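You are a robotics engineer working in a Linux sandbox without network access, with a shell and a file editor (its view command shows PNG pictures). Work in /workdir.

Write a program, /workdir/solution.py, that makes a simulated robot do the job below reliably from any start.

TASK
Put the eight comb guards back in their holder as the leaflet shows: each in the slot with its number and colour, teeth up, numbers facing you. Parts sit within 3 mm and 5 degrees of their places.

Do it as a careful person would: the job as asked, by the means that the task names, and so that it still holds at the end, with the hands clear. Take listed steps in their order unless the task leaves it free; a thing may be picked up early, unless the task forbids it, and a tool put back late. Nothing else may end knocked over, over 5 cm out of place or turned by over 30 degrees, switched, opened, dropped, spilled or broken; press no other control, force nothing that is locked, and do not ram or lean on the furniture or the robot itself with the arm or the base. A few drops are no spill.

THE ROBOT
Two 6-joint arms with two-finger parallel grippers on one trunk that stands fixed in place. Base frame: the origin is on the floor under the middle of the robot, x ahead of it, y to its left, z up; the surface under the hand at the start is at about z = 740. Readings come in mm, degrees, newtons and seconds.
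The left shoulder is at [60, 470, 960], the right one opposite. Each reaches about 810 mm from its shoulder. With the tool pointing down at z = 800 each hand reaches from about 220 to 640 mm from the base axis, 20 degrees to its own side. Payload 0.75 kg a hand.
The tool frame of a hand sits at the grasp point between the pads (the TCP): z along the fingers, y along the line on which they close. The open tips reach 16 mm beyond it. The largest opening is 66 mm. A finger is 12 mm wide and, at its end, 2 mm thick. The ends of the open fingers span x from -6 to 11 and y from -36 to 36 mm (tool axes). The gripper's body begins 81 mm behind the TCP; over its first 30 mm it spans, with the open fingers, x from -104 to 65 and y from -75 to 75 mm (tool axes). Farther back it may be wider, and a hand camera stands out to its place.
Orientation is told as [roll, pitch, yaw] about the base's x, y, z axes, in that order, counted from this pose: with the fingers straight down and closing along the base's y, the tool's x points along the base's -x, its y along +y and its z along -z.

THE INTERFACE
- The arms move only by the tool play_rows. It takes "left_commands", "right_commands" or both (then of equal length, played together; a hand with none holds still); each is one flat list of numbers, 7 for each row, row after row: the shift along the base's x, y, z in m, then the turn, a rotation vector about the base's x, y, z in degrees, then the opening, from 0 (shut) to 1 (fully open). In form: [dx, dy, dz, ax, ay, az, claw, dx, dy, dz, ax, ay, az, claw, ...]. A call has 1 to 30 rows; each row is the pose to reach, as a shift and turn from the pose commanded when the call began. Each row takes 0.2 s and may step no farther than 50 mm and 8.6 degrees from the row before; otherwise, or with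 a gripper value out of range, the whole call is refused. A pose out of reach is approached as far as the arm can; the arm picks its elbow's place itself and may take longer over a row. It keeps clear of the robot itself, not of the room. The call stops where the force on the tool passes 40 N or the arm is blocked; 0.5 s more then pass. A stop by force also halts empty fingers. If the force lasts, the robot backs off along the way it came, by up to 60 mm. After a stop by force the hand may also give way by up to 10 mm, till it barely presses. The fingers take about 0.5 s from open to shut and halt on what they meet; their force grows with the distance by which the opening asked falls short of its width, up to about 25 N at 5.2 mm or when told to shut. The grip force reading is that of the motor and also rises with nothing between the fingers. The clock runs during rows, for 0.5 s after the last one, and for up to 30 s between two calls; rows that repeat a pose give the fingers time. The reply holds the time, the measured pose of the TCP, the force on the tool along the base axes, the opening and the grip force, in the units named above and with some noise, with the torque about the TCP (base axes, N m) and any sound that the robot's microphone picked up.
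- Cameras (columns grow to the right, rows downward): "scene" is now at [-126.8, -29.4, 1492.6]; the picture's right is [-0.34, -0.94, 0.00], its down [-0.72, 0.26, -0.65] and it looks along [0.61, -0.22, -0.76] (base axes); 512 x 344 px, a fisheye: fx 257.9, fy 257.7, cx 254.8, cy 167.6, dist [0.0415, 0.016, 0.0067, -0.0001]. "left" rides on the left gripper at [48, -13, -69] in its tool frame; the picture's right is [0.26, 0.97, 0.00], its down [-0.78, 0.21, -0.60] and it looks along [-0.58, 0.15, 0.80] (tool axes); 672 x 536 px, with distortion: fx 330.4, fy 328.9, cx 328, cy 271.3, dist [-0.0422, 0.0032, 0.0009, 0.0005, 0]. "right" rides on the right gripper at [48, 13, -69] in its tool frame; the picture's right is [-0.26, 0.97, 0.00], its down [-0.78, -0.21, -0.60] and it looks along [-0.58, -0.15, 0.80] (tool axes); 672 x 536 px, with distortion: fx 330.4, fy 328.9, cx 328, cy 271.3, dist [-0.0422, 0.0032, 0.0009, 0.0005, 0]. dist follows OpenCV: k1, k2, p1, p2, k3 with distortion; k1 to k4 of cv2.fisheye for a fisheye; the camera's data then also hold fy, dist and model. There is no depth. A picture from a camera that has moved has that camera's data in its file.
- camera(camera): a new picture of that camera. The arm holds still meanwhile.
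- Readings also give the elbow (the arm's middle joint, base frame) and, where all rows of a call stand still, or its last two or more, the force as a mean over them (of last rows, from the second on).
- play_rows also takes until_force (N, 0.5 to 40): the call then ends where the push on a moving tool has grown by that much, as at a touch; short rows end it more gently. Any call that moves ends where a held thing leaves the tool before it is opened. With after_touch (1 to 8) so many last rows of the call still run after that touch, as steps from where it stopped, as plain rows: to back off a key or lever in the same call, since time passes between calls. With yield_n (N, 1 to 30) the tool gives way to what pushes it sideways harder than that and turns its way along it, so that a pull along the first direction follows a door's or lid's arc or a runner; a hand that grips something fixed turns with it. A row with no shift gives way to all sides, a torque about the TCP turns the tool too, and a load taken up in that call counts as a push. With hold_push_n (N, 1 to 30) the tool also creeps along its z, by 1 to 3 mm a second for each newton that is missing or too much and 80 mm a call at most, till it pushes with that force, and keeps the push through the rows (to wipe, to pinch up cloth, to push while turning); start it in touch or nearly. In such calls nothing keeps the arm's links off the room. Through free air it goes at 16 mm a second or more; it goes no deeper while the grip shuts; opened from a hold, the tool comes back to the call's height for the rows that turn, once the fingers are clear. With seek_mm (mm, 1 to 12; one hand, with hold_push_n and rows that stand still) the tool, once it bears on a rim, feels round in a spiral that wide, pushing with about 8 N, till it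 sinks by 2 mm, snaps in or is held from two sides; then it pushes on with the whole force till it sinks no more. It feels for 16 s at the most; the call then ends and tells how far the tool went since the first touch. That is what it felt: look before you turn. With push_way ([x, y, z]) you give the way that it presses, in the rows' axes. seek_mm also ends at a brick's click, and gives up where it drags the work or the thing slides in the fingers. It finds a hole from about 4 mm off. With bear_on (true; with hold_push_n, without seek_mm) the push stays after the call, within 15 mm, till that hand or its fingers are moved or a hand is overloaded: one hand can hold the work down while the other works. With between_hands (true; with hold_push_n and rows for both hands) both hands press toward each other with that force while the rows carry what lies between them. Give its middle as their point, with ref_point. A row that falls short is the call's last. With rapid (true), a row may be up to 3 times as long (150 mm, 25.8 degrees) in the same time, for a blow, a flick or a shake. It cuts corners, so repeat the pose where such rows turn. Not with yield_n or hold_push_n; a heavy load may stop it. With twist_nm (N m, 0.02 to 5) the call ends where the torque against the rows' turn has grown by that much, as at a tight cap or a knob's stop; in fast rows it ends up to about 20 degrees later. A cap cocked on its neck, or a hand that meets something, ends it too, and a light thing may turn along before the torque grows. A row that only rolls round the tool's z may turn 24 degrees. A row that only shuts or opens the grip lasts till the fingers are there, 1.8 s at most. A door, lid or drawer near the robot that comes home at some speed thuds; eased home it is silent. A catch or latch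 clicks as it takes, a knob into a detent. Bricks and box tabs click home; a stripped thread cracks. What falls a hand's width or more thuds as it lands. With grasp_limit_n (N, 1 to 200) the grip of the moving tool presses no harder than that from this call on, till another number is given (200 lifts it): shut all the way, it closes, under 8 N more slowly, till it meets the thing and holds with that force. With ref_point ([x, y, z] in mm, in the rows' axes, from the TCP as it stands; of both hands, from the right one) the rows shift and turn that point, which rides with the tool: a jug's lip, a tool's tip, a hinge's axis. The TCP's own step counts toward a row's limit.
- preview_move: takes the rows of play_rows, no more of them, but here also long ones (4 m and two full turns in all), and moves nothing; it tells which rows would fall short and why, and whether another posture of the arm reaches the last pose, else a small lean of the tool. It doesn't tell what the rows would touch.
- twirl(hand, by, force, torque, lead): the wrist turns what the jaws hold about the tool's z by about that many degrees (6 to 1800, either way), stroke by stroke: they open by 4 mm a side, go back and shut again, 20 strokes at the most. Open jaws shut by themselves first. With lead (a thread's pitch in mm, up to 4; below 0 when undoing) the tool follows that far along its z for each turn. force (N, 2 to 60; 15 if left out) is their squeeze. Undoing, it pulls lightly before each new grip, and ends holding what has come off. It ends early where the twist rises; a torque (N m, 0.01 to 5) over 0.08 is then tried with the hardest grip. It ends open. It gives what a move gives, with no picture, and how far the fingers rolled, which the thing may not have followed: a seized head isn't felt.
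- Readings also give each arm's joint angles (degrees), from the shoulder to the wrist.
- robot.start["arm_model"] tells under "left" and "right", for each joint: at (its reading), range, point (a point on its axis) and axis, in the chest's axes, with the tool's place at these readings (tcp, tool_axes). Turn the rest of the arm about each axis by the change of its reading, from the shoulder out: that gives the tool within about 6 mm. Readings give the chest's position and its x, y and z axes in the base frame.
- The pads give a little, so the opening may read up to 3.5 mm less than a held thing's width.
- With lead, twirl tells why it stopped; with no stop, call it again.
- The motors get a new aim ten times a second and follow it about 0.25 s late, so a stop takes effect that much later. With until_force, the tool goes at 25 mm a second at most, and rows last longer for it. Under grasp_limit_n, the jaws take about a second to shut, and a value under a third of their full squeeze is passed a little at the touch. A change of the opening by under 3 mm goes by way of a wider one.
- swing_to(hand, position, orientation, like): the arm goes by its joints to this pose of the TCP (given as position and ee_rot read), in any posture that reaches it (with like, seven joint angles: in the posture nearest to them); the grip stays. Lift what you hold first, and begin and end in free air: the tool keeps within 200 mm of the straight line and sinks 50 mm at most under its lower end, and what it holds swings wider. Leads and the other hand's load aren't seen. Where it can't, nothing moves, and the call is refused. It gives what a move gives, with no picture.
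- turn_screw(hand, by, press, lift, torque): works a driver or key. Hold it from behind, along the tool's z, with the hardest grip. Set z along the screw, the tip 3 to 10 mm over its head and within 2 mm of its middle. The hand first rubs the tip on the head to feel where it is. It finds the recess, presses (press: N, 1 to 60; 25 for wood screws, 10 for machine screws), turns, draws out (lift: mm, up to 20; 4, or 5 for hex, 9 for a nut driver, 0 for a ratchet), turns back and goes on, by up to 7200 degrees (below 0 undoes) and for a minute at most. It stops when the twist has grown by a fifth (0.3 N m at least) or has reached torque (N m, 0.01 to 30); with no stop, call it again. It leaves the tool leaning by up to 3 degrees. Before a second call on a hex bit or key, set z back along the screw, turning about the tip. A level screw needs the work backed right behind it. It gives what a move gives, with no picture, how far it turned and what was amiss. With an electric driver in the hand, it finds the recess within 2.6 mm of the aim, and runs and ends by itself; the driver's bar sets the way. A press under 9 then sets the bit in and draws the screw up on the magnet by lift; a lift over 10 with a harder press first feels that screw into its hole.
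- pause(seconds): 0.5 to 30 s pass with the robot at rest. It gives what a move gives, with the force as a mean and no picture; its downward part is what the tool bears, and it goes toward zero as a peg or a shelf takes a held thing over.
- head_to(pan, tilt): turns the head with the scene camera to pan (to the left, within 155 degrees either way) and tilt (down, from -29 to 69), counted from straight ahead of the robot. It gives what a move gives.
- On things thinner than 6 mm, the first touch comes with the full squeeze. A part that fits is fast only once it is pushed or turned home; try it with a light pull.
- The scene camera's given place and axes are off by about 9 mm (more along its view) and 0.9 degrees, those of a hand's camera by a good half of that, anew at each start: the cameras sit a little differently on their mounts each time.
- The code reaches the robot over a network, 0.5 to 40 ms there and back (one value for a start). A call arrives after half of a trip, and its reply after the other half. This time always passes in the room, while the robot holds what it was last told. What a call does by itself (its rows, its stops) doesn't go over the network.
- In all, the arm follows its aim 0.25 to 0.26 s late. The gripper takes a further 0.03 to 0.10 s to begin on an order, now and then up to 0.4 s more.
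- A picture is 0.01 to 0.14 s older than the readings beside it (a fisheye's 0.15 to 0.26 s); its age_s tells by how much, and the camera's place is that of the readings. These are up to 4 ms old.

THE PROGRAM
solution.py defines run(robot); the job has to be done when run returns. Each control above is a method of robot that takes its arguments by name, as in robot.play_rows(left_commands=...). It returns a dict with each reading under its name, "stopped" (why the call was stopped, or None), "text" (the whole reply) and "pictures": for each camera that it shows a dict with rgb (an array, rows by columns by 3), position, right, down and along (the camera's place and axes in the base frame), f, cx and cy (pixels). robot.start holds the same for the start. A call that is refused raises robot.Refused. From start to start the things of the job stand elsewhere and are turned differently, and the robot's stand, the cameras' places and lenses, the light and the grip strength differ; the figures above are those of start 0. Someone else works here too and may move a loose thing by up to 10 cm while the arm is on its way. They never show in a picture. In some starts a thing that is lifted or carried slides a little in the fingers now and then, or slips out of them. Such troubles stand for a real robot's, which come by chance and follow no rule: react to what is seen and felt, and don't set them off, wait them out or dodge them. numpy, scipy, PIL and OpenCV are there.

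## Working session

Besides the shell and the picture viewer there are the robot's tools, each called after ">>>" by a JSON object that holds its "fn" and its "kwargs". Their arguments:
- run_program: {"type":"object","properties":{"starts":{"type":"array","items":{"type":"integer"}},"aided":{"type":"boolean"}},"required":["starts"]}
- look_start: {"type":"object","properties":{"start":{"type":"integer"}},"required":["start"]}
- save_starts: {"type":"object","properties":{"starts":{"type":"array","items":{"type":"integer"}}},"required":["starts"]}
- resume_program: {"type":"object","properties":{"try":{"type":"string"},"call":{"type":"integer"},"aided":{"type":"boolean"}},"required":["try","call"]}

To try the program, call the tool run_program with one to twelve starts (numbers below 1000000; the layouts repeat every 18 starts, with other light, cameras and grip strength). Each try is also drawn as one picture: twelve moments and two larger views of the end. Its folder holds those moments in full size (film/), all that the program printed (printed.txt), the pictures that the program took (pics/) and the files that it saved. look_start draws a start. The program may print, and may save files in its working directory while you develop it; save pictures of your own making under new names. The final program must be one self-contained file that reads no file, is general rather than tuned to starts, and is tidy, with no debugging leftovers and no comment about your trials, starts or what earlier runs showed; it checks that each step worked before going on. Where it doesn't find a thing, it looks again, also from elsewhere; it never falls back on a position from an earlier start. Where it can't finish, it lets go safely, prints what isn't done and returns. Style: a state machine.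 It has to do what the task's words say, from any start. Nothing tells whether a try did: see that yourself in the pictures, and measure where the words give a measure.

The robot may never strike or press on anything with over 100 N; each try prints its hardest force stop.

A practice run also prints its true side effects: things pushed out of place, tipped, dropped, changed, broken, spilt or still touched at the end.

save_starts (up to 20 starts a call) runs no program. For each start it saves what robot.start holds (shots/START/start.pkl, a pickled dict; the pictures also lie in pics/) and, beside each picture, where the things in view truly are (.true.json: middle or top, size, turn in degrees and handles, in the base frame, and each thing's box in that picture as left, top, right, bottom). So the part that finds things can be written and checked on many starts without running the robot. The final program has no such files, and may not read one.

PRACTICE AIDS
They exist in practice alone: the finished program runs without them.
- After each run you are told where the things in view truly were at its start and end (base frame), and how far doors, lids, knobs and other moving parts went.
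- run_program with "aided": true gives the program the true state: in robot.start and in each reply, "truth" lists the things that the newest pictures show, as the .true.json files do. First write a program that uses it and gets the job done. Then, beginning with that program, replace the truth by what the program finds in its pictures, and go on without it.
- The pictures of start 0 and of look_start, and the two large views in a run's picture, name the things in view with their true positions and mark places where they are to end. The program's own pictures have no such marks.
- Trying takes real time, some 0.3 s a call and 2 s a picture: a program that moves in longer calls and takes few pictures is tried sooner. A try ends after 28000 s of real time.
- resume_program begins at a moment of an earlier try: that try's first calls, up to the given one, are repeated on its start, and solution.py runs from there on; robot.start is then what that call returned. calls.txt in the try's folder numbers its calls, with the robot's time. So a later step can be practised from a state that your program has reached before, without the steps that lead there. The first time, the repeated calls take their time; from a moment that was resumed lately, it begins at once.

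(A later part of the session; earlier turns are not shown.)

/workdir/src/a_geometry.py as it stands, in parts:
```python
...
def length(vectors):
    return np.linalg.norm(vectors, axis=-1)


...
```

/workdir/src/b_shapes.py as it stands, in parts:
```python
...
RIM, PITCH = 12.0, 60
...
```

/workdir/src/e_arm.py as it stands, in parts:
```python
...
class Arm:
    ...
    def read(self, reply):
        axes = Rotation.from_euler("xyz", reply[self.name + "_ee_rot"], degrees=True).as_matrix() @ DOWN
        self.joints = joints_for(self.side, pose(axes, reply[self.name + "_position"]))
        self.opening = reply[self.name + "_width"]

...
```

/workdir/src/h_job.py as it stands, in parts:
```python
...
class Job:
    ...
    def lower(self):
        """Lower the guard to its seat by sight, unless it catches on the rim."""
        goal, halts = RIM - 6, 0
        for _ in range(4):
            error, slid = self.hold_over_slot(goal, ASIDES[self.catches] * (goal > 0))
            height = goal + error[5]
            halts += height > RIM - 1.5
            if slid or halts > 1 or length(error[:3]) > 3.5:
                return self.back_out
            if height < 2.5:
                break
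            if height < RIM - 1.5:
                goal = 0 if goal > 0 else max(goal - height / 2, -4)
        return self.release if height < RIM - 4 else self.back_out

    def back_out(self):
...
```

```bash
cd /workdir && export OMP_NUM_THREADS=1 OPENBLAS_NUM_THREADS=1 && python - <<'E'
import re
p='src/h_job.py'; s=open(p).read()
a='''            height = goal + error[5]
            halts += height > RIM - 1.5
            if slid or halts > 1 or length(error[:3]) > 3.5:
                return self.back_out
            if height < 2.5:
                break
            if height < RIM - 1.5:
                goal = 0 if goal > 0 else max(goal - height / 2, -4)
'''
b='''            height = goal + error[5]
            entered = height < RIM - 2.5
            halts += not entered
            if slid or halts > 1 or length(error[:3]) > 3.5:
                return self.back_out
            if height < 2.5:
                break
            if entered:
                goal = 0 if goal > 0 else max(goal - height / 2, -4)
'''
assert a in s
open(p,'w').write(s.replace(a,b))
E
sh dev/mk.sh dev/log.py; cat src/a_geometry.py src/b_shapes.py
```

```text
"""Put the eight comb guards into their holder, the back row first, as the leaflet shows.

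Guards and holder are found by fitting their shapes to the edges in the pictures. A guard that can't go straight
into its slot is first stood on the table, turned so that it can. The state machine is the class Job at the end.

Lengths are in mm and angles in degrees; a pose is a 4 x 4 matrix.
"""
from dataclasses import dataclass, field, replace
from functools import cached_property, lru_cache
from itertools import product

import cv2
import numpy as np
from scipy.optimize import least_squares
from scipy.spatial import ConvexHull
from scipy.spatial.distance import cdist
from scipy.spatial.transform import Rotation

TABLE = 740.0
OPEN = 66
SIDES = {"left": 1, "right": -1}
X, Y, Z = np.eye(3)


# ---------------------------------------------------------------- poses

def turn(vector):
    """Rotation matrices from rotation vectors."""
    vector = np.asarray(vector, float)
    matrices = Rotation.from_rotvec(vector.reshape(-1, 3), degrees=True).as_matrix()
    return matrices.reshape(vector.shape[:-1] + (3, 3))


def about(axis, angle):
    cross, angle = np.cross(np.eye(3), axis), np.radians(angle)[..., None, None]
    return np.eye(3) + np.sin(angle) * cross + (1 - np.cos(angle)) * (cross @ cross)


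def turn_of(matrix):
    """Rotation vectors from rotation matrices or poses."""
    vectors = Rotation.from_matrix(matrix[..., :3, :3].reshape(-1, 3, 3)).as_rotvec(degrees=True)
    return vectors.reshape(matrix.shape[:-2] + (3,))


def pose(axes=np.eye(3), place=(0, 0, 0)):
    result = np.zeros(np.broadcast_shapes(np.shape(axes)[:-2], np.shape(place)[:-1]) + (4, 4))
    result[..., :3, :3], result[..., :3, 3], result[..., 3, 3] = axes, place, 1
    return result


def shift(place):
    return pose(place=place)


def inverse(frame):
    return np.linalg.inv(frame)


def carry(frame, points):
    """The points, given in the frame, in the coordinates that the frame is given in."""
    return points @ np.swapaxes(frame[..., :3, :3], -1, -2) + frame[..., None, :3, 3]


def nudge(step):
    """A small pose from a rotation vector and a shift."""
    return pose(turn(step[..., :3]), step[..., 3:])


def gap(start, end):
    """The rotation vector and shift from start to end, in the axes of start."""
    between = inverse(start) @ end
    return np.concatenate([turn_of(between), between[..., :3, 3]], -1)


def on_table(x, y, yaw):
    return pose(about(Z, yaw), np.stack(np.broadcast_arrays(x, y, TABLE), -1))


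def length(vectors):
    return np.linalg.norm(vectors, axis=-1)


def unit(vectors):
    return vectors / (length(vectors)[..., None] + 1e-12)


def angle_between(first, second):
    return np.degrees(np.arccos(np.clip((unit(first) * unit(second)).sum(-1), -1, 1)))


def straight(start, end, step=10.0, degrees=3.0):
    """Poses along the straight way from start (left out) to end."""
    rotation = turn_of(end[:3, :3] @ start[:3, :3].T)
    way = end[:3, 3] - start[:3, 3]
    count = int(max(length(way) / step, length(rotation) / degrees)) + 1
    parts = np.arange(1, count + 1)[:, None] / count
    return pose(turn(parts * rotation) @ start[:3, :3], start[:3, 3] + parts * way)


# ---------------------------------------------------------------- kinematics

ELBOW, FOREARM, HAND = np.array([59.55, 0, 300]), 300.0, 199.7
DOWN = np.diag([-1.0, 1.0, -1.0])
LOWEST = np.array([-100, -60, 24, -168, 14, -168])
HIGHEST = np.array([140, 69.5, 170, 168, 122, 168])
STOPS = np.array([(-173, -102, 19, -173, 3, -173), (173, 69.7, 176, 173, 125, 173)])


def shoulder(side):
    return np.array([60.0, 470.0 * side, 960.0])


def chain(side, joints):
    """Points on the six joint axes, the axes, and the pose of the tool."""
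    q = np.moveaxis(np.asarray(joints, float), -1, 0)
    base = about(Z, -side * q[0])
    upper = base @ about(Y, q[1])
    fore = upper @ about(Y, q[2])
    rolled = fore @ about(Z, -side * q[3])
    hand = rolled @ about(Y, q[4])
    elbow = shoulder(side) + upper @ ELBOW
    wrist = elbow + FOREARM * fore[..., 2]
    start = np.broadcast_to(shoulder(side), elbow.shape)
    points = np.stack([start, start, elbow, wrist, wrist, wrist], -2)
    axes = np.stack([-side * base[..., 2], base[..., 1], base[..., 1],
                     -side * fore[..., 2], rolled[..., 1], -side * hand[..., 2]], -2)
    return points, axes, pose(hand @ about(Z, -side * q[5]), wrist + HAND * hand[..., 2])


def tool_at(side, joints):
    return chain(side, joints)[2]


def joints_for(side, tool):
    """Joint angles for poses of the tool; the elbow is straight for those out of reach."""
    wrist = tool[..., :3, 3] - HAND * tool[..., :3, 2] - shoulder(side)
    upper, offset = length(ELBOW), np.arctan2(ELBOW[0], ELBOW[2])
    bend = np.arccos(np.clip((length(wrist) ** 2 - upper ** 2 - FOREARM ** 2) / (2 * upper * FOREARM), -1, 1))
    heading = np.arctan2(wrist[..., 1], wrist[..., 0])
    lean = (np.arctan2(length(wrist[..., :2]), wrist[..., 2])
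            - np.arctan2(FOREARM * np.sin(bend), upper + FOREARM * np.cos(bend)))
    fore = about(Z, np.degrees(heading)) @ about(Y, np.degrees(lean + bend))
    rest = np.swapaxes(fore, -1, -2) @ tool[..., :3, :3]
    return np.degrees(np.stack([-side * heading, lean - offset, bend + offset,
                                -side * np.arctan2(rest[..., 1, 2], rest[..., 0, 2]),
                                np.arccos(np.clip(rest[..., 2, 2], -1, 1)),
                                -side * np.arctan2(rest[..., 2, 1], -rest[..., 2, 0])], -1))


def leeway(joints):
    """How far the joints are from the ends of their working ranges."""
    return np.minimum(joints - LOWEST, HIGHEST - joints).min(-1)


def levers(side, joints):
    """Lever arms of gravity (m) about each joint, for weights at the elbow, the wrist and the hand."""
    points, axes, tool = chain(side, joints)
    weights = points[..., 2, :], points[..., 3, :], points[..., 3, :] + 100 * tool[..., :3, 2]
    return [(np.cross(weight[..., None, :] - points, -Z) * axes).sum(-1) / 1000 for weight in weights]


# What the readings can be off by: six joint zeros, then turn and shift of the arm's base and of its hand.
FAULT_DOUBT = np.array([1.0, 0.6, 0.6, 2.5, 2.5, 2.5, 0.5, 0.6, 0.1, 5, 4, 6, 0.15, 0.15, 0.15, 0.7, 0.7, 1.0])


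def true_tool(side, joints, faults):
    base = shift(shoulder(side)) @ nudge(faults[6:12]) @ shift(-shoulder(side))
    return base @ tool_at(side, joints + faults[:6]) @ nudge(faults[12:])


def solve_faults(holder, sightings):
    """The holder's pose, each side's faults and the worst miss of each sighting.

    A sighting is a side, its joint readings and the holder's pose in the tool frame.
    """
    sides, joints, views = map(np.array, zip(*sightings))
    doubt = np.r_[3, 40, 40, FAULT_DOUBT, FAULT_DOUBT]

    def unpack(x):
        return holder @ pose(about(Z, x[0]), (x[1], x[2], 0)), dict(zip(SIDES.values(), x[3:].reshape(2, -1)))

    def misses(x):
        place, faults = unpack(x)
        tools = np.zeros_like(views)
        for side in set(sides):
            tools[sides == side] = true_tool(side, joints[sides == side], faults[side])
        return gap(place, tools @ views) / np.repeat([0.15, 0.6], 3)

    x = np.zeros(len(doubt))
    for loss in ("linear", "soft_l1"):
        x = least_squares(lambda x: np.r_[misses(x).ravel(), x / doubt], x, loss=loss, f_scale=2, ftol=1e-4).x
    return *unpack(x), np.abs(misses(x)).max(1)


# ---------------------------------------------------------------- shapes
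# Guards and holder have x toward the back, y to the left and z up, from the middle of the underside.

NAMES = ["yellow", "teal", "pink", "green", "orange", "blue", "red", "white"]
WHITE = NAMES.index("white")
# Each colour as seen against the table's: the middle and spread of its hue, and its least strength.
COLOURS = [(-90, 19, 0.45), (166, 27, 0.35), (52, 31, 0.35), (-138, 27, 0.35),
           (-49, 21, 0.45), (112, 23, 1.1), (-3, 23, 0.45), (120, 16, 0.35)]
LEAFLET_ORDER = [4, 5, 6, 7, 0, 1, 2, 3]
FOOT = np.array([7.0, 22.0, 26.0])
MIDDLE = np.array([0, 0, 26.0])
RIM, PITCH = 12.0, 60
LEAFLET = np.array([(0, 209.5, 5), (145, 209.5, 265)])


class Solid:
    """A convex body."""

    def __init__(self, corners):
        self.corners = np.array(corners, float)
        self.planes = np.unique(ConvexHull(self.corners).equations.round(4), axis=0)

    def distance(self, points):
        """How far the points are outside at least; below zero inside."""
        return (points @ self.planes[:, :3].T + self.planes[:, 3]).max(-1)

    def hides(self, eye, points, grow):
        room = grow - self.planes[:, 3] - self.planes[:, :3] @ eye
        rate = (points - eye) @ self.planes[:, :3].T
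        part = room / np.where(np.abs(rate) < 1e-9, 1e-9, rate)
        return np.where(rate < 0, part, 0).max(1, initial=0) < np.where(rate >= 0, part, 1).min(1, initial=1)


def block(xs, ys, zs):
    return Solid([(x, y, z) for x in xs for y in ys for z in zs])


class Shape:
    """Convex bodies, and points along their edges with the edge's direction and its two faces."""

    def __init__(self, spacing):
        self.spacing = spacing
        self.solids = []
        self.edges = np.zeros((0, 4, 3))
        self.weights = np.zeros(0)

    def add_edge(self, start, end, normal, other_normal, weight=1.0):
        count = max(1, int(length(end - start) / self.spacing))
        rows = [[point, unit(end - start), normal, other_normal] for point in np.linspace(start, end, count + 2)[1:-1]]
        self.edges = np.concatenate([self.edges, rows])
        self.weights = np.r_[self.weights, np.full(count, weight)]

    def add_prism(self, outline, right, left, weight=1.0, buried=()):
        """A body with this outline in x and z; the sides listed as buried show no edges."""
        outline = np.insert(np.array(outline, float), 1, 0, axis=1)
        following = np.roll(outline, -1, 0)
        normals = unit(np.cross(following - outline, Y))
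        normals *= np.sign(((outline - outline.mean(0)) * normals).sum(1))[:, None]
        self.solids.append(Solid(np.r_[outline + right * Y, outline + left * Y]))
        for i, (start, end) in enumerate(zip(outline, following)):
            if i not in buried:
                self.add_edge(start + right * Y, end + right * Y, normals[i], -Y, weight)
                self.add_edge(start + left * Y, end + left * Y, normals[i], Y, weight)
                if (i - 1) % len(outline) not in buried:
                    self.add_edge(start + right * Y, start + left * Y, normals[i], normals[i - 1], weight)

    def add_box(self, xs, ys, zs, weight=1.0):
        self.add_prism([(xs[0], zs[0]), (xs[1], zs[0]), (xs[1], zs[1]), (xs[0], zs[1])], *ys, weight)

    def add_rectangle(self, middle, half, weight=1.0):
        corners = middle + np.array([(-1, -1, 0), (1, -1, 0), (1, 1, 0), (-1, 1, 0)]) * (*half, 0)
        for start, end in zip(corners, np.roll(corners, -1, 0)):
            self.add_edge(start, end, Z, Z, weight)

    def seen_from(self, eye):
        """The indices of the edge points that the shape itself doesn't hide."""
        seen = np.flatnonzero(((self.edges[:, 2:] * (eye - self.edges[:, :1])).sum(2) > 0).any(1))
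        for solid in self.solids:
            seen = seen[~solid.hides(eye, self.edges[seen, 0], -0.08)]
        return seen


def height_of(number):
    return 52.0 + 2 * number


def middle_of(guard):
    return carry(guard, MIDDLE[None])[..., 0, :]


@lru_cache(None)
def guard_shape(number):
    """A foot with the number plate and eight teeth; they grow taller and deeper with the number."""
    top, back = height_of(number), 0.3 + 3.16 * number
    shape = Shape(2.0)
    shape.add_box((-7.03, 7.03), (-21.93, 21.93), (0.8, FOOT[2]), 2.0)
    shape.add_prism([(-6.6, FOOT[2]), (-6.6, 35.5), (-4.1, 35.5), (-4.1, FOOT[2])], -21.65, 21.65, buried=[3])
    tooth = [(-6, FOOT[2]), (-6, top - 6), (back - 1.9, top), (back, top - 4.2), (5.9 if number else 2.5, FOOT[2])]
    for y in np.linspace(-21.55, 19.28, 8):
        shape.add_prism(tooth, y, y + 2.27, buried=[4])
    return shape


@lru_cache(None)
def guard_hull(number):
    return Solid(np.concatenate([solid.corners for solid in guard_shape(number).solids]))


@lru_cache(None)
def guard_solids(number):
    """The foot and the teeth of a guard."""
    teeth = guard_shape(number).solids[1:]
    return [block((-FOOT[0], FOOT[0]), (-FOOT[1], FOOT[1]), (0, FOOT[2])),
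            Solid(np.concatenate([tooth.corners for tooth in teeth]))]


@lru_cache(None)
def rests(number):
    """The ways a guard can rest, upright first, each with its middle over the origin."""
    corners = guard_hull(number).corners
    lean = np.degrees(np.arctan2(corners[:, 0].max() - FOOT[0], height_of(number) - 4.2))
    turns = [pose(axes) for axes in (np.eye(3), about(Y, -90), about(Y, 90 - lean), about(X, 90), about(X, -90))]
    foot = guard_solids(number)[0].corners
    return [shift(-middle_of(way) * (1, 1, 0) - carry(way, foot)[:, 2].min() * Z) @ way for way in turns]


def slot(number):
    """Where this guard stands in the holder."""
    x, z = (-28.3, 13.0) if number < 4 else (36.2, 34.0)
    return shift((x, PITCH * (1.5 - number % 4), z))


def label(number):
    """The middle of the coloured label in front of this guard's slot."""
    return slot(number)[:3, 3] + (-21.9, -10.4, 0.1)


@lru_cache(None)
def holder_shape():
    """Two steps, each with four labels and four slots."""
    shape = Shape(3.0)
    shape.add_box((-64, 0), (-124.4, 124.4), (-0.5, 13))
    shape.add_box((0, 65), (-124.4, 124.4), (-0.5, 34))
    for number in range(8):
        x, y, z = slot(number)[:3, 3]
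        shape.add_rectangle(label(number), (6.3, 10.4), 2.0)
        shape.add_box((x - 9.6, x + 9.6), (y - 25.5, y + 25.5), (z, z + RIM))
        shape.add_rectangle(np.array([x, y, z + RIM]), (7.8, 23.6))
    return shape


@lru_cache(None)
def leaflet_shape():
    """The leaflet's face, from the point on the table under the middle of its lower edge."""
    shape = Shape(8.0)
    (_, half, low), (depth, _, high) = LEAFLET
    shape.add_prism([(0, low), (depth, high), (depth, low)], -half, half, buried=[1, 2])
    for corner in LEAFLET:
        shape.add_edge(corner * (1, -1, 1), corner, unit(Z - X), unit(Z - X))
    return shape


HOLDER_SOLIDS = [block((-64, 0), (-124.5, 124.5), (0, 13)), block((0, 65), (-124.5, 124.5), (0, 34)),
                 block((-38, -18), (-116, 116), (0, 13 + RIM)), block((26, 46), (-116, 116), (0, 34 + RIM)),
                 block((-12, 12), (-148, 148), (0, 8))]
LEAFLET_SOLID = Solid([(x, y, z) for y in (-215, 215) for x, z in ((-14, 0), (137, 272), (155, 272), (195, 0))])
TABLE_SOLID = block((-500, 2000), (-1500, 1500), (-300, 0))
# The robot's platform and the posts of its arms, with the room that the robot leaves around them.
ROBOT_SOLIDS = [block((-500, 188), (-1500, 1500), (0, 98)), block((-500, 205), (-1500, 1500), (0, 22)),
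                block((0, 150), (385, 555), (0, 230)), block((0, 150), (-555, -385), (0, 230))]
GUARD_LAYER = block((-500, 2000), (-1500, 1500), (0, 68)), shift(TABLE * Z)
LABEL = block((-33, -12), (-26, 26), (0, 2))


def finger_edges(opening):
    """The finger edges that a hand's camera sees against the background, from end to end."""
    ends = np.array([[(9, 0, 16.66), (0, -0.17, 16.33)],
                     [(-2.85, 0.2, 13), (-16.57, 4.06, -25)],
                     [(9.13, 4.05, 12), (15.63, 17.91, -20)]]) + opening / 2 * Y
    return np.stack([ends, ends * (1, -1, 1)])


def nominal_mount(side):
    """A hand camera's pose in the tool frame, as built."""
    axes = [[0.256 * side, -0.7757, -0.5769], [0.9667, 0.2054 * side, 0.1528 * side], [0, -0.5968, 0.8024]]
    return pose(Rotation.from_matrix(axes).as_matrix(), (48, -12.7 * side, -68.5))
```

```bash
cd /workdir && cat src/e_arm.py src/f_room.py
```

```text
# ---------------------------------------------------------------- the arms

class Setback(Exception):
    """A step didn't go as planned."""


def joint_lag(side, joints):
    """How far gravity pulls each joint off its command, and how far friction makes it trail."""
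    elbow, wrist, hand = levers(side, joints)
    sag = np.array([0, 0.29 + 1.46 * elbow[1] + 1.73 * wrist[1], 1.67 * wrist[2] - 0.09,
                    4.9 * hand[3], 3.1 * hand[4], 0])
    drag = np.array([0.16, 0.69 + 1.24 * elbow[1] + 0.71 * wrist[1], 1.57 * abs(wrist[2]), 0.17, 0.23, 0.17])
    return sag, drag


class Arm:
    """One arm. Its joints are what the motors read; its tool is where the hand truly is, as far as known."""

    def __init__(self, robot, name):
        self.robot, self.name, self.side = robot, name, SIDES[name]
        self.mount = nominal_mount(self.side)
        self.command = None
        self.claw = 1.0
        self.faults = np.zeros(len(FAULT_DOUBT))
        self.woods = np.array([(0.4, 0.25, 0.12)], np.float32)
        self.rest = joints_for(self.side, pose(DOWN, (250, 470 * self.side, 1050)))
        self.parked = False
        self.read(robot.start)

    def read(self, reply):
        axes = Rotation.from_euler("xyz", reply[self.name + "_ee_rot"], degrees=True).as_matrix() @ DOWN
        self.joints = joints_for(self.side, pose(axes, reply[self.name + "_position"]))
        self.opening = reply[self.name + "_width"]

    @property
    def tool(self):
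        return true_tool(self.side, self.joints, self.faults)

    def aim(self, tool):
        """The joint readings at which the hand truly has this pose."""
        wanted = tool
        for _ in range(4):
            joints = joints_for(self.side, wanted)
            wanted = tool @ inverse(true_tool(self.side, joints, self.faults)) @ tool_at(self.side, joints)
        return joints_for(self.side, wanted)

    def swing(self, joints):
        """Go through free air by the robot's own means; this also tells what pose is commanded."""
        tool = tool_at(self.side, joints)
        angles = Rotation.from_matrix(tool[:3, :3] @ DOWN).as_euler("xyz", degrees=True)
        reply = self.robot.swing_to(hand=self.name, position=tool[:3, 3].tolist(), orientation=angles.tolist(),
                                    like=np.insert(joints, 2, 0).tolist())
        self.read(reply)
        self.command = joints

    def play(self, commands, claws=None):
        """Send joint commands as rows, with more rows where a step is too long."""
        rows, last = [], self.command
        for command, claw in zip(np.clip(commands, *STOPS), [self.claw] * len(commands) if claws is None else claws):
            count = 1
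            while True:
                parts = np.linspace(last, command, count + 1)
                steps = gap(tool_at(self.side, parts[:-1]), tool_at(self.side, parts[1:]))
                if length(steps[:, :3]).max() < 8.3 and length(steps[:, 3:]).max() < 48:
                    break
                count += 1
            rows += [(part, claw) for part in parts[1:]]
            last = command
        for first in range(0, len(rows), 30):
            joints, claws = map(np.array, zip(*rows[first:first + 30]))
            start, tools = tool_at(self.side, self.command), tool_at(self.side, joints)
            flat = np.c_[(tools[:, :3, 3] - start[:3, 3]) / 1000, turn_of(tools[:, :3, :3] @ start[:3, :3].T), claws]
            reply = self.robot.play_rows(**{self.name + "_commands": flat.ravel().tolist()})
            self.read(reply)
            self.command, self.claw = joints[-1], claws[-1]
            if reply["stopped"] or "out of reach" in reply["text"]:
                self.command = self.joints - joint_lag(self.side, self.joints)[0]
                raise Setback(f"the {self.name} arm didn't get there: {reply['stopped'] or 'out of reach'}")

    def follow(self, path):
        """Take the joints along the path, leading each by what it trails."""
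        path = np.r_[[self.joints], path]
        steps = np.diff(path, axis=0)
        moving = np.abs(steps).sum(0) > 0.04
        commands, heading = [], np.zeros(6)
        for start, step in zip(path, steps):
            turned = np.where(np.abs(step) > 1e-3, np.sign(step), heading) * moving
            sag, drag = joint_lag(self.side, start + step)
            if (turned != heading)[1:3].any() or not commands:
                commands.append(start - sag + 0.9 * drag * turned)
            heading = turned
            commands.append(start + step - sag + drag * heading)
        self.parked = False
        self.play(commands + [commands[-1], path[-1] - sag])

    def go(self, *tools, step=10.0):
        """Move the hand on straight ways through these poses."""
        way = [self.tool]
        for tool in tools:
            way += list(straight(way[-1], tool, step, max(2.0, step / 5)))
        self.follow(self.aim(np.array(way[1:])))

    def set_opening(self, opening, rows=1):
        claws = np.linspace(min(self.claw, self.opening / OPEN), opening / OPEN, rows + 1)[1:]
        self.play([self.command] * (rows + 1), np.r_[claws, claws[-1]].clip(0, 1))

    def look(self):
        tool = self.tool
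        picture = Picture(self.robot.camera(camera=self.name)["pictures"][self.name], tool @ self.mount)
        picture.blank_fingers(tool, self.opening)
        if len(self.woods) < 6000:
            self.woods = np.r_[self.woods, table_colours(picture)]
        picture.wood = np.median(self.woods, 0)
        return picture


# ---------------------------------------------------------------- keeping clear

class Bodies:
    """Convex bodies that move together, with how far each extends in many directions."""

    def __init__(self, solids):
        count = np.arange(90)
        height, angle = 1 - (2 * count + 1) / 90, count * 2.39996
        spread = np.c_[np.sqrt(1 - height ** 2) * np.cos(angle), np.sqrt(1 - height ** 2) * np.sin(angle), height]
        faces = np.concatenate([solid.planes[:, :3] for solid in solids])
        self.directions = unit(np.unique(np.r_[spread, faces].round(2), axis=0)).astype(np.float32)
        self.extents = np.array([(solid.corners @ self.directions.T).max(0) for solid in solids], np.float32)
        self.corners = np.concatenate([solid.corners for solid in solids])
        self.firsts = np.cumsum([0] + [len(solid.corners) for solid in solids[:-1]])

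    def clearance(self, frames, obstacles, enough=60.0):
        """For each pose, how far at least the bodies stay from the obstacles, which are (solid, pose) pairs."""
        shape, frames = frames.shape[:-2], frames.reshape(-1, 4, 4)
        least, undo = np.full(len(frames), float(enough)), inverse(frames)
        low, high = self.corners.min(0), self.corners.max(0)
        for solid, place in obstacles:
            centre = solid.corners.mean(0)
            local = carry(undo, carry(place, centre[None]))[:, 0]
            near = np.flatnonzero(length(local - local.clip(low, high)) < least + length(solid.corners - centre).max())
            planes = (solid.planes @ inverse(place) @ frames[near]).astype(np.float32)
            heights = planes[..., :3] @ self.corners.T.astype(np.float32) + planes[..., 3:]
            apart = np.minimum.reduceat(heights, self.firsts, -1).max(1)
            close = apart.min(1) < least[near]
            near, apart = near[close], apart[close]
            local = carry(undo[near] @ place, solid.corners).astype(np.float32)
            beyond = ((local @ self.directions.T).min(1)[:, None] - self.extents).max(2)
            least[near] = np.minimum(least[near], np.maximum(apart, beyond).min(1))
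        return least.reshape(shape)


def finger_solids(opening):
    corners = np.array([(x, y, 16.7) for x in (-3, 9) for y in (-0.2, 2.2)]
                       + [(x, y, -45) for x in (-26, 27) for y in (6, 29)]) + opening / 2 * Y
    return [Solid(corners), Solid(corners * (1, -1, 1))]


def hand_solids(side, opening):
    lens = nominal_mount(side)[1, 3]
    return finger_solids(opening) + [
        block((-34, 34), (-opening / 2 - 32, opening / 2 + 32), (-62, -45)),
        block((-36, 34), (-76, 76), (-112, -60)),
        block((30, 68), (lens - 24, lens + 24), (-112, -60)),
        block((-106, 0), (-45, 45), (-150, -78)),
        block((-45, 45), (-45, 45), (-250, -110))]


@lru_cache(None)
def hand_bodies(side, opening):
    return Bodies(hand_solids(side, opening))


@dataclass
class Room:
    """Where things are, as far as known; the free table top lies between the two y of sides."""
    holder: np.ndarray
    leaflet: np.ndarray
    sides: tuple
    guards: dict = field(default_factory=dict)
    seated: set = field(default_factory=set)

    @property
    def loose(self):
        return set(self.guards) - self.seated

    def slot(self, number):
        return self.holder @ slot(number)

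    def has_room_at(self, point):
        behind, aside, _ = carry(inverse(self.leaflet), point[None])[0]
        return (190 < point[0] < 850 and self.sides[0] < point[1] < self.sides[1]
                and (behind < 0 or abs(aside) > LEAFLET[0, 1] + 10))

    def can_hold(self, number, place):
        """Whether a guard could be there without being inside something else."""
        others = self.furniture()[:1] + self.holder_parts()[:2] + self.guard_parts(set(self.guards) - {number})
        return Bodies(guard_solids(number)).clearance(place, others) > -7

    def furniture(self):
        right, left = self.sides
        solids = [TABLE_SOLID, *ROBOT_SOLIDS, block((0, 2000), (-2000, right), (0, 900)),
                  block((200, 2000), (left, 2000), (0, 150))]
        return [(solid, shift(TABLE * Z)) for solid in solids] + [(LEAFLET_SOLID, self.leaflet)]

    def guard_parts(self, numbers):
        return [(solid, self.guards[number]) for number in numbers for solid in guard_solids(number)]

    def holder_parts(self):
        return [(solid, self.holder) for solid in HOLDER_SOLIDS]

    def things(self, without=()):
        return self.holder_parts() + self.guard_parts(set(self.guards) - set(without))

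    def obstacles(self, without=()):
        return self.furniture() + self.things(without)


def joint_steps(start, end, degrees=5.0):
    """Joint angles from start (left out) to end, easing in and out."""
    count = int(np.abs(end - start).max() / degrees * 1.3) + 2
    parts = np.arange(1, count + 1) / count
    return start + np.outer(0.4 * parts + 0.3 * (1 - np.cos(np.pi * parts)), end - start)


def find_way(arm, goal, bodies, obstacles, keep_high):
    """Joint angles to pass on the way to the goal's, as direct as the obstacles allow.

    With keep_high the way also stays over the height of the guards, except at its ends.
    """
    def is_free(stops, margin, slack):
        path = np.concatenate([np.linspace(a, b, int(np.abs(a - b).max() / 1.5) + 2) for a, b in zip(stops, stops[1:])])
        tools = true_tool(arm.side, path, arm.faults)
        gone = np.r_[0, np.cumsum(length(np.diff(tools[:, :3, 3], axis=0)))]
        for things, wanted, slope in [(obstacles, margin, 0.2)] + [([GUARD_LAYER], 8, 0.45)] * keep_high:
            clear = bodies.clearance(tools, things, wanted)
            needed = np.minimum(clear[0] + slope * np.maximum(gone - slack, 0),
                                clear[-1] + slope * np.maximum(gone[-1] - gone - slack, 0))
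            if (clear - needed.clip(max=wanted)).min() < -1.5:
                return False
        return True

    def above(joints, lift, back):
        tool = true_tool(arm.side, joints, arm.faults)
        inward = unit((shoulder(arm.side) - tool[:3, 3]) * (1, 1, 0))
        return np.clip(arm.aim(shift(lift * Z + back * inward) @ tool), *STOPS)

    def ways():
        yield [goal]
        for lift in (25, 50, 80, 120, 170, 230):
            for back in (0, 40, 100):
                first, middle, last = (above(joints, lift, back) for joints in (start, (start + goal) / 2, goal))
                yield from ([middle, goal], [first, goal], [last, goal], [first, last, goal],
                            [first, above((first + last) / 2, lift / 2, back), last, goal])

    start = arm.joints
    for margin, slack in ((22, 0), (14, 40), (8, 90)):
        for stops in ways():
            if is_free([start] + stops, margin, slack):
                return stops
    raise Setback(f"there is no free way for the {arm.name} arm")
```

>>> {"fn": "run_program", "kwargs": {"starts": [172,173,174,175,176,177,178,179,180,181,182,183]}}

```text
start 172: the program ran to its end; ended at 1024 s after 474 calls; force stops 0; side effects: none; picture: runs/029_start172/film.png
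truly, at the start (base frame, mm): yellow comb guard middle [502.0, -281.0, 766.0], turned -92.0 degrees; teal comb guard middle [666.0, 267.0, 767.0], turned 138.0 degrees; pink comb guard middle [427.0, -408.0, 768.0], turned -81.0 degrees; green comb guard middle [657.0, 146.0, 769.0], turned -102.0 degrees; orange comb guard middle [321.0, 108.0, 770.0], turned 168.0 degrees; blue comb guard middle [531.0, -384.0, 771.0], turned -178.0 degrees; red comb guard middle [400.0, -18.0, 772.0], turned 156.0 degrees; white comb guard middle [530.0, -199.0, 773.0], turned 133.0 degrees
truly, at the end (base frame, mm): yellow comb guard middle [572.0, 70.0, 780.0], turned -90.0 degrees; teal comb guard middle [572.0, 10.0, 781.0], turned -90.0 degrees; pink comb guard middle [572.0, -50.0, 782.0], turned -90.0 degrees; green comb guard middle [573.0, -110.0, 783.0], turned -90.0 degrees; orange comb guard middle [640.0, 70.0, 804.0], turned -90.0 degrees; blue comb guard middle [641.0, 10.0, 805.0], turned -91.0 degrees; red comb guard middle [643.0, -50.0, 806.0], turned -90.0 degrees; white comb guard middle [645.0, -110.0, 807.0], turned -89.0 degrees
All eight guards are in the holder.
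cpu 109

start 173: the program ran to its end; ended at 952 s after 420 calls; force stops 0; side effects: none; picture: runs/029_start173/film.png
truly, at the start (base frame, mm): yellow comb guard middle [563.0, -171.0, 766.0], turned 53.0 degrees; teal comb guard middle [337.0, 31.0, 767.0], turned 100.0 degrees; pink comb guard middle [505.0, -258.0, 768.0], turned -71.0 degrees; green comb guard middle [435.0, 170.0, 769.0], turned -77.0 degrees; orange comb guard middle [420.0, 371.0, 770.0], turned -125.0 degrees; blue comb guard middle [457.0, -358.0, 771.0], turned 112.0 degrees; red comb guard middle [632.0, 74.0, 772.0], turned -100.0 degrees; white comb guard middle [459.0, -179.0, 773.0], turned 64.0 degrees
truly, at the end (base frame, mm): yellow comb guard middle [522.0, 120.0, 780.0], turned -90.0 degrees; teal comb guard middle [522.0, 60.0, 781.0], turned -90.0 degrees; pink comb guard middle [522.0, 0.0, 782.0], turned -90.0 degrees; green comb guard middle [523.0, -60.0, 783.0], turned -90.0 degrees; orange comb guard middle [590.0, 120.0, 804.0], turned -90.0 degrees; blue comb guard middle [592.0, 60.0, 805.0], turned -90.0 degrees; red comb guard middle [593.0, 0.0, 806.0], turned -90.0 degrees; white comb guard middle [595.0, -60.0, 807.0], turned -89.0 degrees
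All eight guards are in the holder.
cpu 122

start 174: the program ran to its end; ended at 908 s after 427 calls; force stops 0; side effects: none; picture: runs/029_start174/film.png
truly, at the start (base frame, mm): yellow comb guard middle [453.0, -345.0, 766.0], turned 69.0 degrees; teal comb guard middle [655.0, 51.0, 767.0], turned 65.0 degrees; pink comb guard middle [399.0, 61.0, 768.0], turned 95.0 degrees; green comb guard middle [407.0, 248.0, 769.0], turned -101.0 degrees; orange comb guard middle [428.0, 415.0, 770.0], turned 120.0 degrees; blue comb guard middle [581.0, -163.0, 771.0], turned 70.0 degrees; red comb guard middle [345.0, 127.0, 772.0], turned -43.0 degrees; white comb guard middle [345.0, 5.0, 773.0], turned 39.0 degrees
truly, at the end (base frame, mm): yellow comb guard middle [522.0, 121.0, 780.0], turned -90.0 degrees; teal comb guard middle [522.0, 61.0, 781.0], turned -90.0 degrees; pink comb guard middle [522.0, 1.0, 782.0], turned -89.0 degrees; green comb guard middle [523.0, -60.0, 783.0], turned -90.0 degrees; orange comb guard middle [590.0, 120.0, 804.0], turned -90.0 degrees; blue comb guard middle [591.0, 60.0, 805.0], turned -90.0 degrees; red comb guard middle [593.0, 0.0, 806.0], turned -90.0 degrees; white comb guard middle [595.0, -60.0, 807.0], turned -89.0 degrees
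All eight guards are in the holder.
cpu 86

start 175: the program ran to its end; ended at 837 s after 392 calls; force stops 0; side effects: none; picture: runs/029_start175/film.png
truly, at the start (base frame, mm): yellow comb guard middle [533.0, -332.0, 766.0], turned -178.0 degrees; teal comb guard middle [626.0, 202.0, 767.0], turned -135.0 degrees; pink comb guard middle [432.0, -57.0, 768.0], turned 128.0 degrees; green comb guard middle [375.0, 39.0, 769.0], turned -40.0 degrees; orange comb guard middle [540.0, 396.0, 770.0], turned 85.0 degrees; blue comb guard middle [644.0, 79.0, 771.0], turned -177.0 degrees; red comb guard middle [320.0, 312.0, 772.0], turned -3.0 degrees; white comb guard middle [277.0, -172.0, 773.0], turned 116.0 degrees
truly, at the end (base frame, mm): yellow comb guard middle [522.0, 120.0, 780.0], turned -90.0 degrees; teal comb guard middle [522.0, 61.0, 781.0], turned -90.0 degrees; pink comb guard middle [522.0, 0.0, 782.0], turned -90.0 degrees; green comb guard middle [524.0, -60.0, 783.0], turned -90.0 degrees; orange comb guard middle [590.0, 120.0, 804.0], turned -90.0 degrees; blue comb guard middle [591.0, 60.0, 805.0], turned -90.0 degrees; red comb guard middle [593.0, 0.0, 806.0], turned -90.0 degrees; white comb guard middle [595.0, -60.0, 807.0], turned -90.0 degrees
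All eight guards are in the holder.
cpu 81

start 176: the program ran to its end; ended at 925 s after 427 calls; force stops 0; side effects: none; picture: runs/029_start176/film.png
truly, at the start (base frame, mm): yellow comb guard middle [461.0, -229.0, 766.0], turned 31.0 degrees; teal comb guard middle [682.0, 360.0, 767.0], turned -90.0 degrees; pink comb guard middle [622.0, -332.0, 768.0], turned -177.0 degrees; green comb guard middle [373.0, 374.0, 769.0], turned 171.0 degrees; orange comb guard middle [645.0, 237.0, 770.0], turned 55.0 degrees; blue comb guard middle [340.0, 42.0, 771.0], turned 62.0 degrees; red comb guard middle [339.0, 159.0, 772.0], turned -166.0 degrees; white comb guard middle [380.0, -211.0, 773.0], turned 154.0 degrees; comb guard leaflet middle [766.0, -46.0, 873.0], turned -100.0 degrees
truly, at the end (base frame, mm): yellow comb guard middle [522.0, 121.0, 780.0], turned -90.0 degrees; teal comb guard middle [522.0, 60.0, 781.0], turned -90.0 degrees; pink comb guard middle [522.0, 1.0, 782.0], turned -90.0 degrees; green comb guard middle [523.0, -60.0, 783.0], turned -90.0 degrees; orange comb guard middle [590.0, 120.0, 804.0], turned -90.0 degrees; blue comb guard middle [591.0, 61.0, 805.0], turned -90.0 degrees; red comb guard middle [593.0, 0.0, 806.0], turned -90.0 degrees; white comb guard middle [595.0, -60.0, 807.0], turned -90.0 degrees
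All eight guards are in the holder.
cpu 104

start 177: the program ran to its end; ended at 893 s after 428 calls; force stops 0; side effects: none; picture: runs/029_start177/film.png
truly, at the start (base frame, mm): yellow comb guard middle [406.0, -120.0, 766.0], turned -78.0 degrees; teal comb guard middle [517.0, 312.0, 767.0], turned 68.0 degrees; pink comb guard middle [510.0, -170.0, 768.0], turned -130.0 degrees; green comb guard middle [522.0, 429.0, 769.0], turned 53.0 degrees; orange comb guard middle [385.0, 53.0, 770.0], turned 119.0 degrees; blue comb guard middle [414.0, -191.0, 771.0], turned -27.0 degrees; red comb guard middle [419.0, -16.0, 772.0], turned 74.0 degrees; white comb guard middle [455.0, -387.0, 773.0], turned 164.0 degrees
truly, at the end (base frame, mm): yellow comb guard middle [522.0, 120.0, 780.0], turned -90.0 degrees; teal comb guard middle [522.0, 61.0, 781.0], turned -90.0 degrees; pink comb guard middle [522.0, 0.0, 782.0], turned -90.0 degrees; green comb guard middle [523.0, -60.0, 783.0], turned -90.0 degrees; orange comb guard middle [590.0, 120.0, 804.0], turned -90.0 degrees; blue comb guard middle [592.0, 60.0, 805.0], turned -90.0 degrees; red comb guard middle [593.0, 0.0, 806.0], turned -90.0 degrees; white comb guard middle [595.0, -60.0, 807.0], turned -90.0 degrees
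All eight guards are in the holder.
cpu 80

start 178: the program ran to its end; ended at 958 s after 440 calls; force stops 0; side effects: none; picture: runs/029_start178/film.png
truly, at the start (base frame, mm): yellow comb guard middle [538.0, -291.0, 766.0], turned -37.0 degrees; teal comb guard middle [583.0, 500.0, 767.0], turned 84.0 degrees; pink comb guard middle [412.0, -221.0, 768.0], turned -103.0 degrees; green comb guard middle [586.0, 368.0, 769.0], turned -145.0 degrees; orange comb guard middle [389.0, 336.0, 770.0], turned 157.0 degrees; blue comb guard middle [546.0, -125.0, 771.0], turned 16.0 degrees; red comb guard middle [348.0, 63.0, 772.0], turned 1.0 degrees; white comb guard middle [422.0, -149.0, 773.0], turned 148.0 degrees; comb guard leaflet middle [778.0, -77.0, 873.0], turned -99.0 degrees
truly, at the end (base frame, mm): yellow comb guard middle [522.0, 120.0, 780.0], turned -90.0 degrees; teal comb guard middle [522.0, 60.0, 781.0], turned -90.0 degrees; pink comb guard middle [522.0, 0.0, 782.0], turned -90.0 degrees; green comb guard middle [523.0, -60.0, 783.0], turned -90.0 degrees; orange comb guard middle [590.0, 120.0, 804.0], turned -90.0 degrees; blue comb guard middle [592.0, 60.0, 805.0], turned -90.0 degrees; red comb guard middle [593.0, 0.0, 806.0], turned -90.0 degrees; white comb guard middle [595.0, -60.0, 807.0], turned -90.0 degrees
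All eight guards are in the holder.
cpu 90

start 179: the program ran to its end; ended at 873 s after 416 calls; force stops 0; side effects: none; picture: runs/029_start179/film.png
truly, at the start (base frame, mm): yellow comb guard middle [543.0, -187.0, 766.0], turned -14.0 degrees; teal comb guard middle [379.0, -74.0, 767.0], turned -148.0 degrees; pink comb guard middle [462.0, -283.0, 768.0], turned -106.0 degrees; green comb guard middle [645.0, 193.0, 769.0], turned -153.0 degrees; orange comb guard middle [438.0, 37.0, 770.0], turned 75.0 degrees; blue comb guard middle [328.0, -13.0, 771.0], turned 123.0 degrees; red comb guard middle [686.0, 343.0, 772.0], turned -139.0 degrees; white comb guard middle [448.0, -103.0, 773.0], turned 89.0 degrees
truly, at the end (base frame, mm): yellow comb guard middle [522.0, 120.0, 780.0], turned -90.0 degrees; teal comb guard middle [522.0, 60.0, 781.0], turned -90.0 degrees; pink comb guard middle [522.0, 0.0, 782.0], turned -90.0 degrees; green comb guard middle [523.0, -60.0, 783.0], turned -90.0 degrees; orange comb guard middle [590.0, 120.0, 804.0], turned -90.0 degrees; blue comb guard middle [591.0, 60.0, 805.0], turned -90.0 degrees; red comb guard middle [593.0, 0.0, 806.0], turned -90.0 degrees; white comb guard middle [595.0, -60.0, 807.0], turned -90.0 degrees
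All eight guards are in the holder.
cpu 85

start 180: the program ran to its end; ended at 908 s after 432 calls; force stops 0; side effects: none; picture: runs/029_start180/film.png
truly, at the start (base frame, mm): yellow comb guard middle [574.0, -305.0, 766.0], turned -16.0 degrees; teal comb guard middle [456.0, 79.0, 767.0], turned 6.0 degrees; pink comb guard middle [314.0, -321.0, 768.0], turned -149.0 degrees; green comb guard middle [581.0, 391.0, 769.0], turned 17.0 degrees; orange comb guard middle [620.0, 301.0, 770.0], turned -90.0 degrees; blue comb guard middle [488.0, -177.0, 771.0], turned -101.0 degrees; red comb guard middle [454.0, 407.0, 772.0], turned 67.0 degrees; white comb guard middle [385.0, 53.0, 773.0], turned -36.0 degrees
truly, at the end (base frame, mm): yellow comb guard middle [522.0, 121.0, 780.0], turned -90.0 degrees; teal comb guard middle [522.0, 60.0, 781.0], turned -90.0 degrees; pink comb guard middle [522.0, 0.0, 782.0], turned -90.0 degrees; green comb guard middle [524.0, -60.0, 783.0], turned -90.0 degrees; orange comb guard middle [590.0, 120.0, 804.0], turned -90.0 degrees; blue comb guard middle [592.0, 60.0, 805.0], turned -90.0 degrees; red comb guard middle [593.0, 0.0, 806.0], turned -90.0 degrees; white comb guard middle [595.0, -60.0, 807.0], turned -90.0 degrees
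All eight guards are in the holder.
cpu 80

start 181: the program ran to its end; ended at 1084 s after 471 calls; force stops 0; side effects: none; picture: runs/029_start181/film.png
truly, at the start (base frame, mm): yellow comb guard middle [373.0, -71.0, 766.0], turned -57.0 degrees; teal comb guard middle [423.0, 54.0, 767.0], turned 57.0 degrees; pink comb guard middle [548.0, -338.0, 768.0], turned 120.0 degrees; green comb guard middle [628.0, 266.0, 769.0], turned -56.0 degrees; orange comb guard middle [728.0, 285.0, 770.0], turned -123.0 degrees; blue comb guard middle [417.0, 154.0, 771.0], turned -75.0 degrees; red comb guard middle [293.0, 113.0, 772.0], turned -154.0 degrees; white comb guard middle [509.0, -188.0, 773.0], turned 88.0 degrees
truly, at the end (base frame, mm): yellow comb guard middle [522.0, 120.0, 780.0], turned -90.0 degrees; teal comb guard middle [522.0, 60.0, 781.0], turned -90.0 degrees; pink comb guard middle [522.0, 0.0, 782.0], turned -90.0 degrees; green comb guard middle [524.0, -60.0, 783.0], turned -90.0 degrees; orange comb guard middle [590.0, 120.0, 804.0], turned -90.0 degrees; blue comb guard middle [592.0, 60.0, 805.0], turned -90.0 degrees; red comb guard middle [593.0, 0.0, 806.0], turned -91.0 degrees; white comb guard middle [595.0, -59.0, 807.0], turned -90.0 degrees
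grip: the teal guard isn't where it was
All eight guards are in the holder.
cpu 159

start 182: the program ran to its end; ended at 912 s after 442 calls; force stops 0; side effects: none; picture: runs/029_start182/film.png
truly, at the start (base frame, mm): yellow comb guard middle [468.0, -245.0, 766.0], turned 106.0 degrees; teal comb guard middle [426.0, 15.0, 767.0], turned -156.0 degrees; pink comb guard middle [700.0, -266.0, 768.0], turned -5.0 degrees; green comb guard middle [599.0, 288.0, 769.0], turned 65.0 degrees; orange comb guard middle [450.0, 340.0, 770.0], turned 106.0 degrees; blue comb guard middle [346.0, -193.0, 771.0], turned 108.0 degrees; red comb guard middle [401.0, 136.0, 772.0], turned -33.0 degrees; white comb guard middle [362.0, -397.0, 773.0], turned 88.0 degrees
truly, at the end (base frame, mm): yellow comb guard middle [522.0, 120.0, 780.0], turned -90.0 degrees; teal comb guard middle [522.0, 60.0, 781.0], turned -90.0 degrees; pink comb guard middle [522.0, 0.0, 782.0], turned -90.0 degrees; green comb guard middle [523.0, -60.0, 783.0], turned -90.0 degrees; orange comb guard middle [590.0, 120.0, 804.0], turned -90.0 degrees; blue comb guard middle [592.0, 60.0, 805.0], turned -90.0 degrees; red comb guard middle [593.0, 0.0, 806.0], turned -91.0 degrees; white comb guard middle [595.0, -60.0, 807.0], turned -90.0 degrees
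All eight guards are in the holder.
cpu 96

start 183: the program ran to its end; ended at 808 s after 368 calls; force stops 0; side effects: none; picture: runs/029_start183/film.png
truly, at the start (base frame, mm): yellow comb guard middle [556.0, -159.0, 766.0], turned 80.0 degrees; teal comb guard middle [270.0, 197.0, 767.0], turned 104.0 degrees; pink comb guard middle [359.0, -94.0, 768.0], turned 52.0 degrees; green comb guard middle [412.0, 68.0, 769.0], turned 165.0 degrees; orange comb guard middle [497.0, 329.0, 770.0], turned 142.0 degrees; blue comb guard middle [656.0, -158.0, 771.0], turned 97.0 degrees; red comb guard middle [430.0, -43.0, 772.0], turned 151.0 degrees; white comb guard middle [416.0, -258.0, 773.0], turned -172.0 degrees
truly, at the end (base frame, mm): yellow comb guard middle [522.0, 120.0, 780.0], turned -90.0 degrees; teal comb guard middle [522.0, 60.0, 781.0], turned -90.0 degrees; pink comb guard middle [522.0, 0.0, 782.0], turned -89.0 degrees; green comb guard middle [523.0, -60.0, 783.0], turned -90.0 degrees; orange comb guard middle [590.0, 120.0, 804.0], turned -90.0 degrees; blue comb guard middle [591.0, 60.0, 805.0], turned -90.0 degrees; red comb guard middle [593.0, 0.0, 806.0], turned -90.0 degrees; white comb guard middle [595.0, -60.0, 807.0], turned -90.0 degrees
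All eight guards are in the holder.
cpu 72
```

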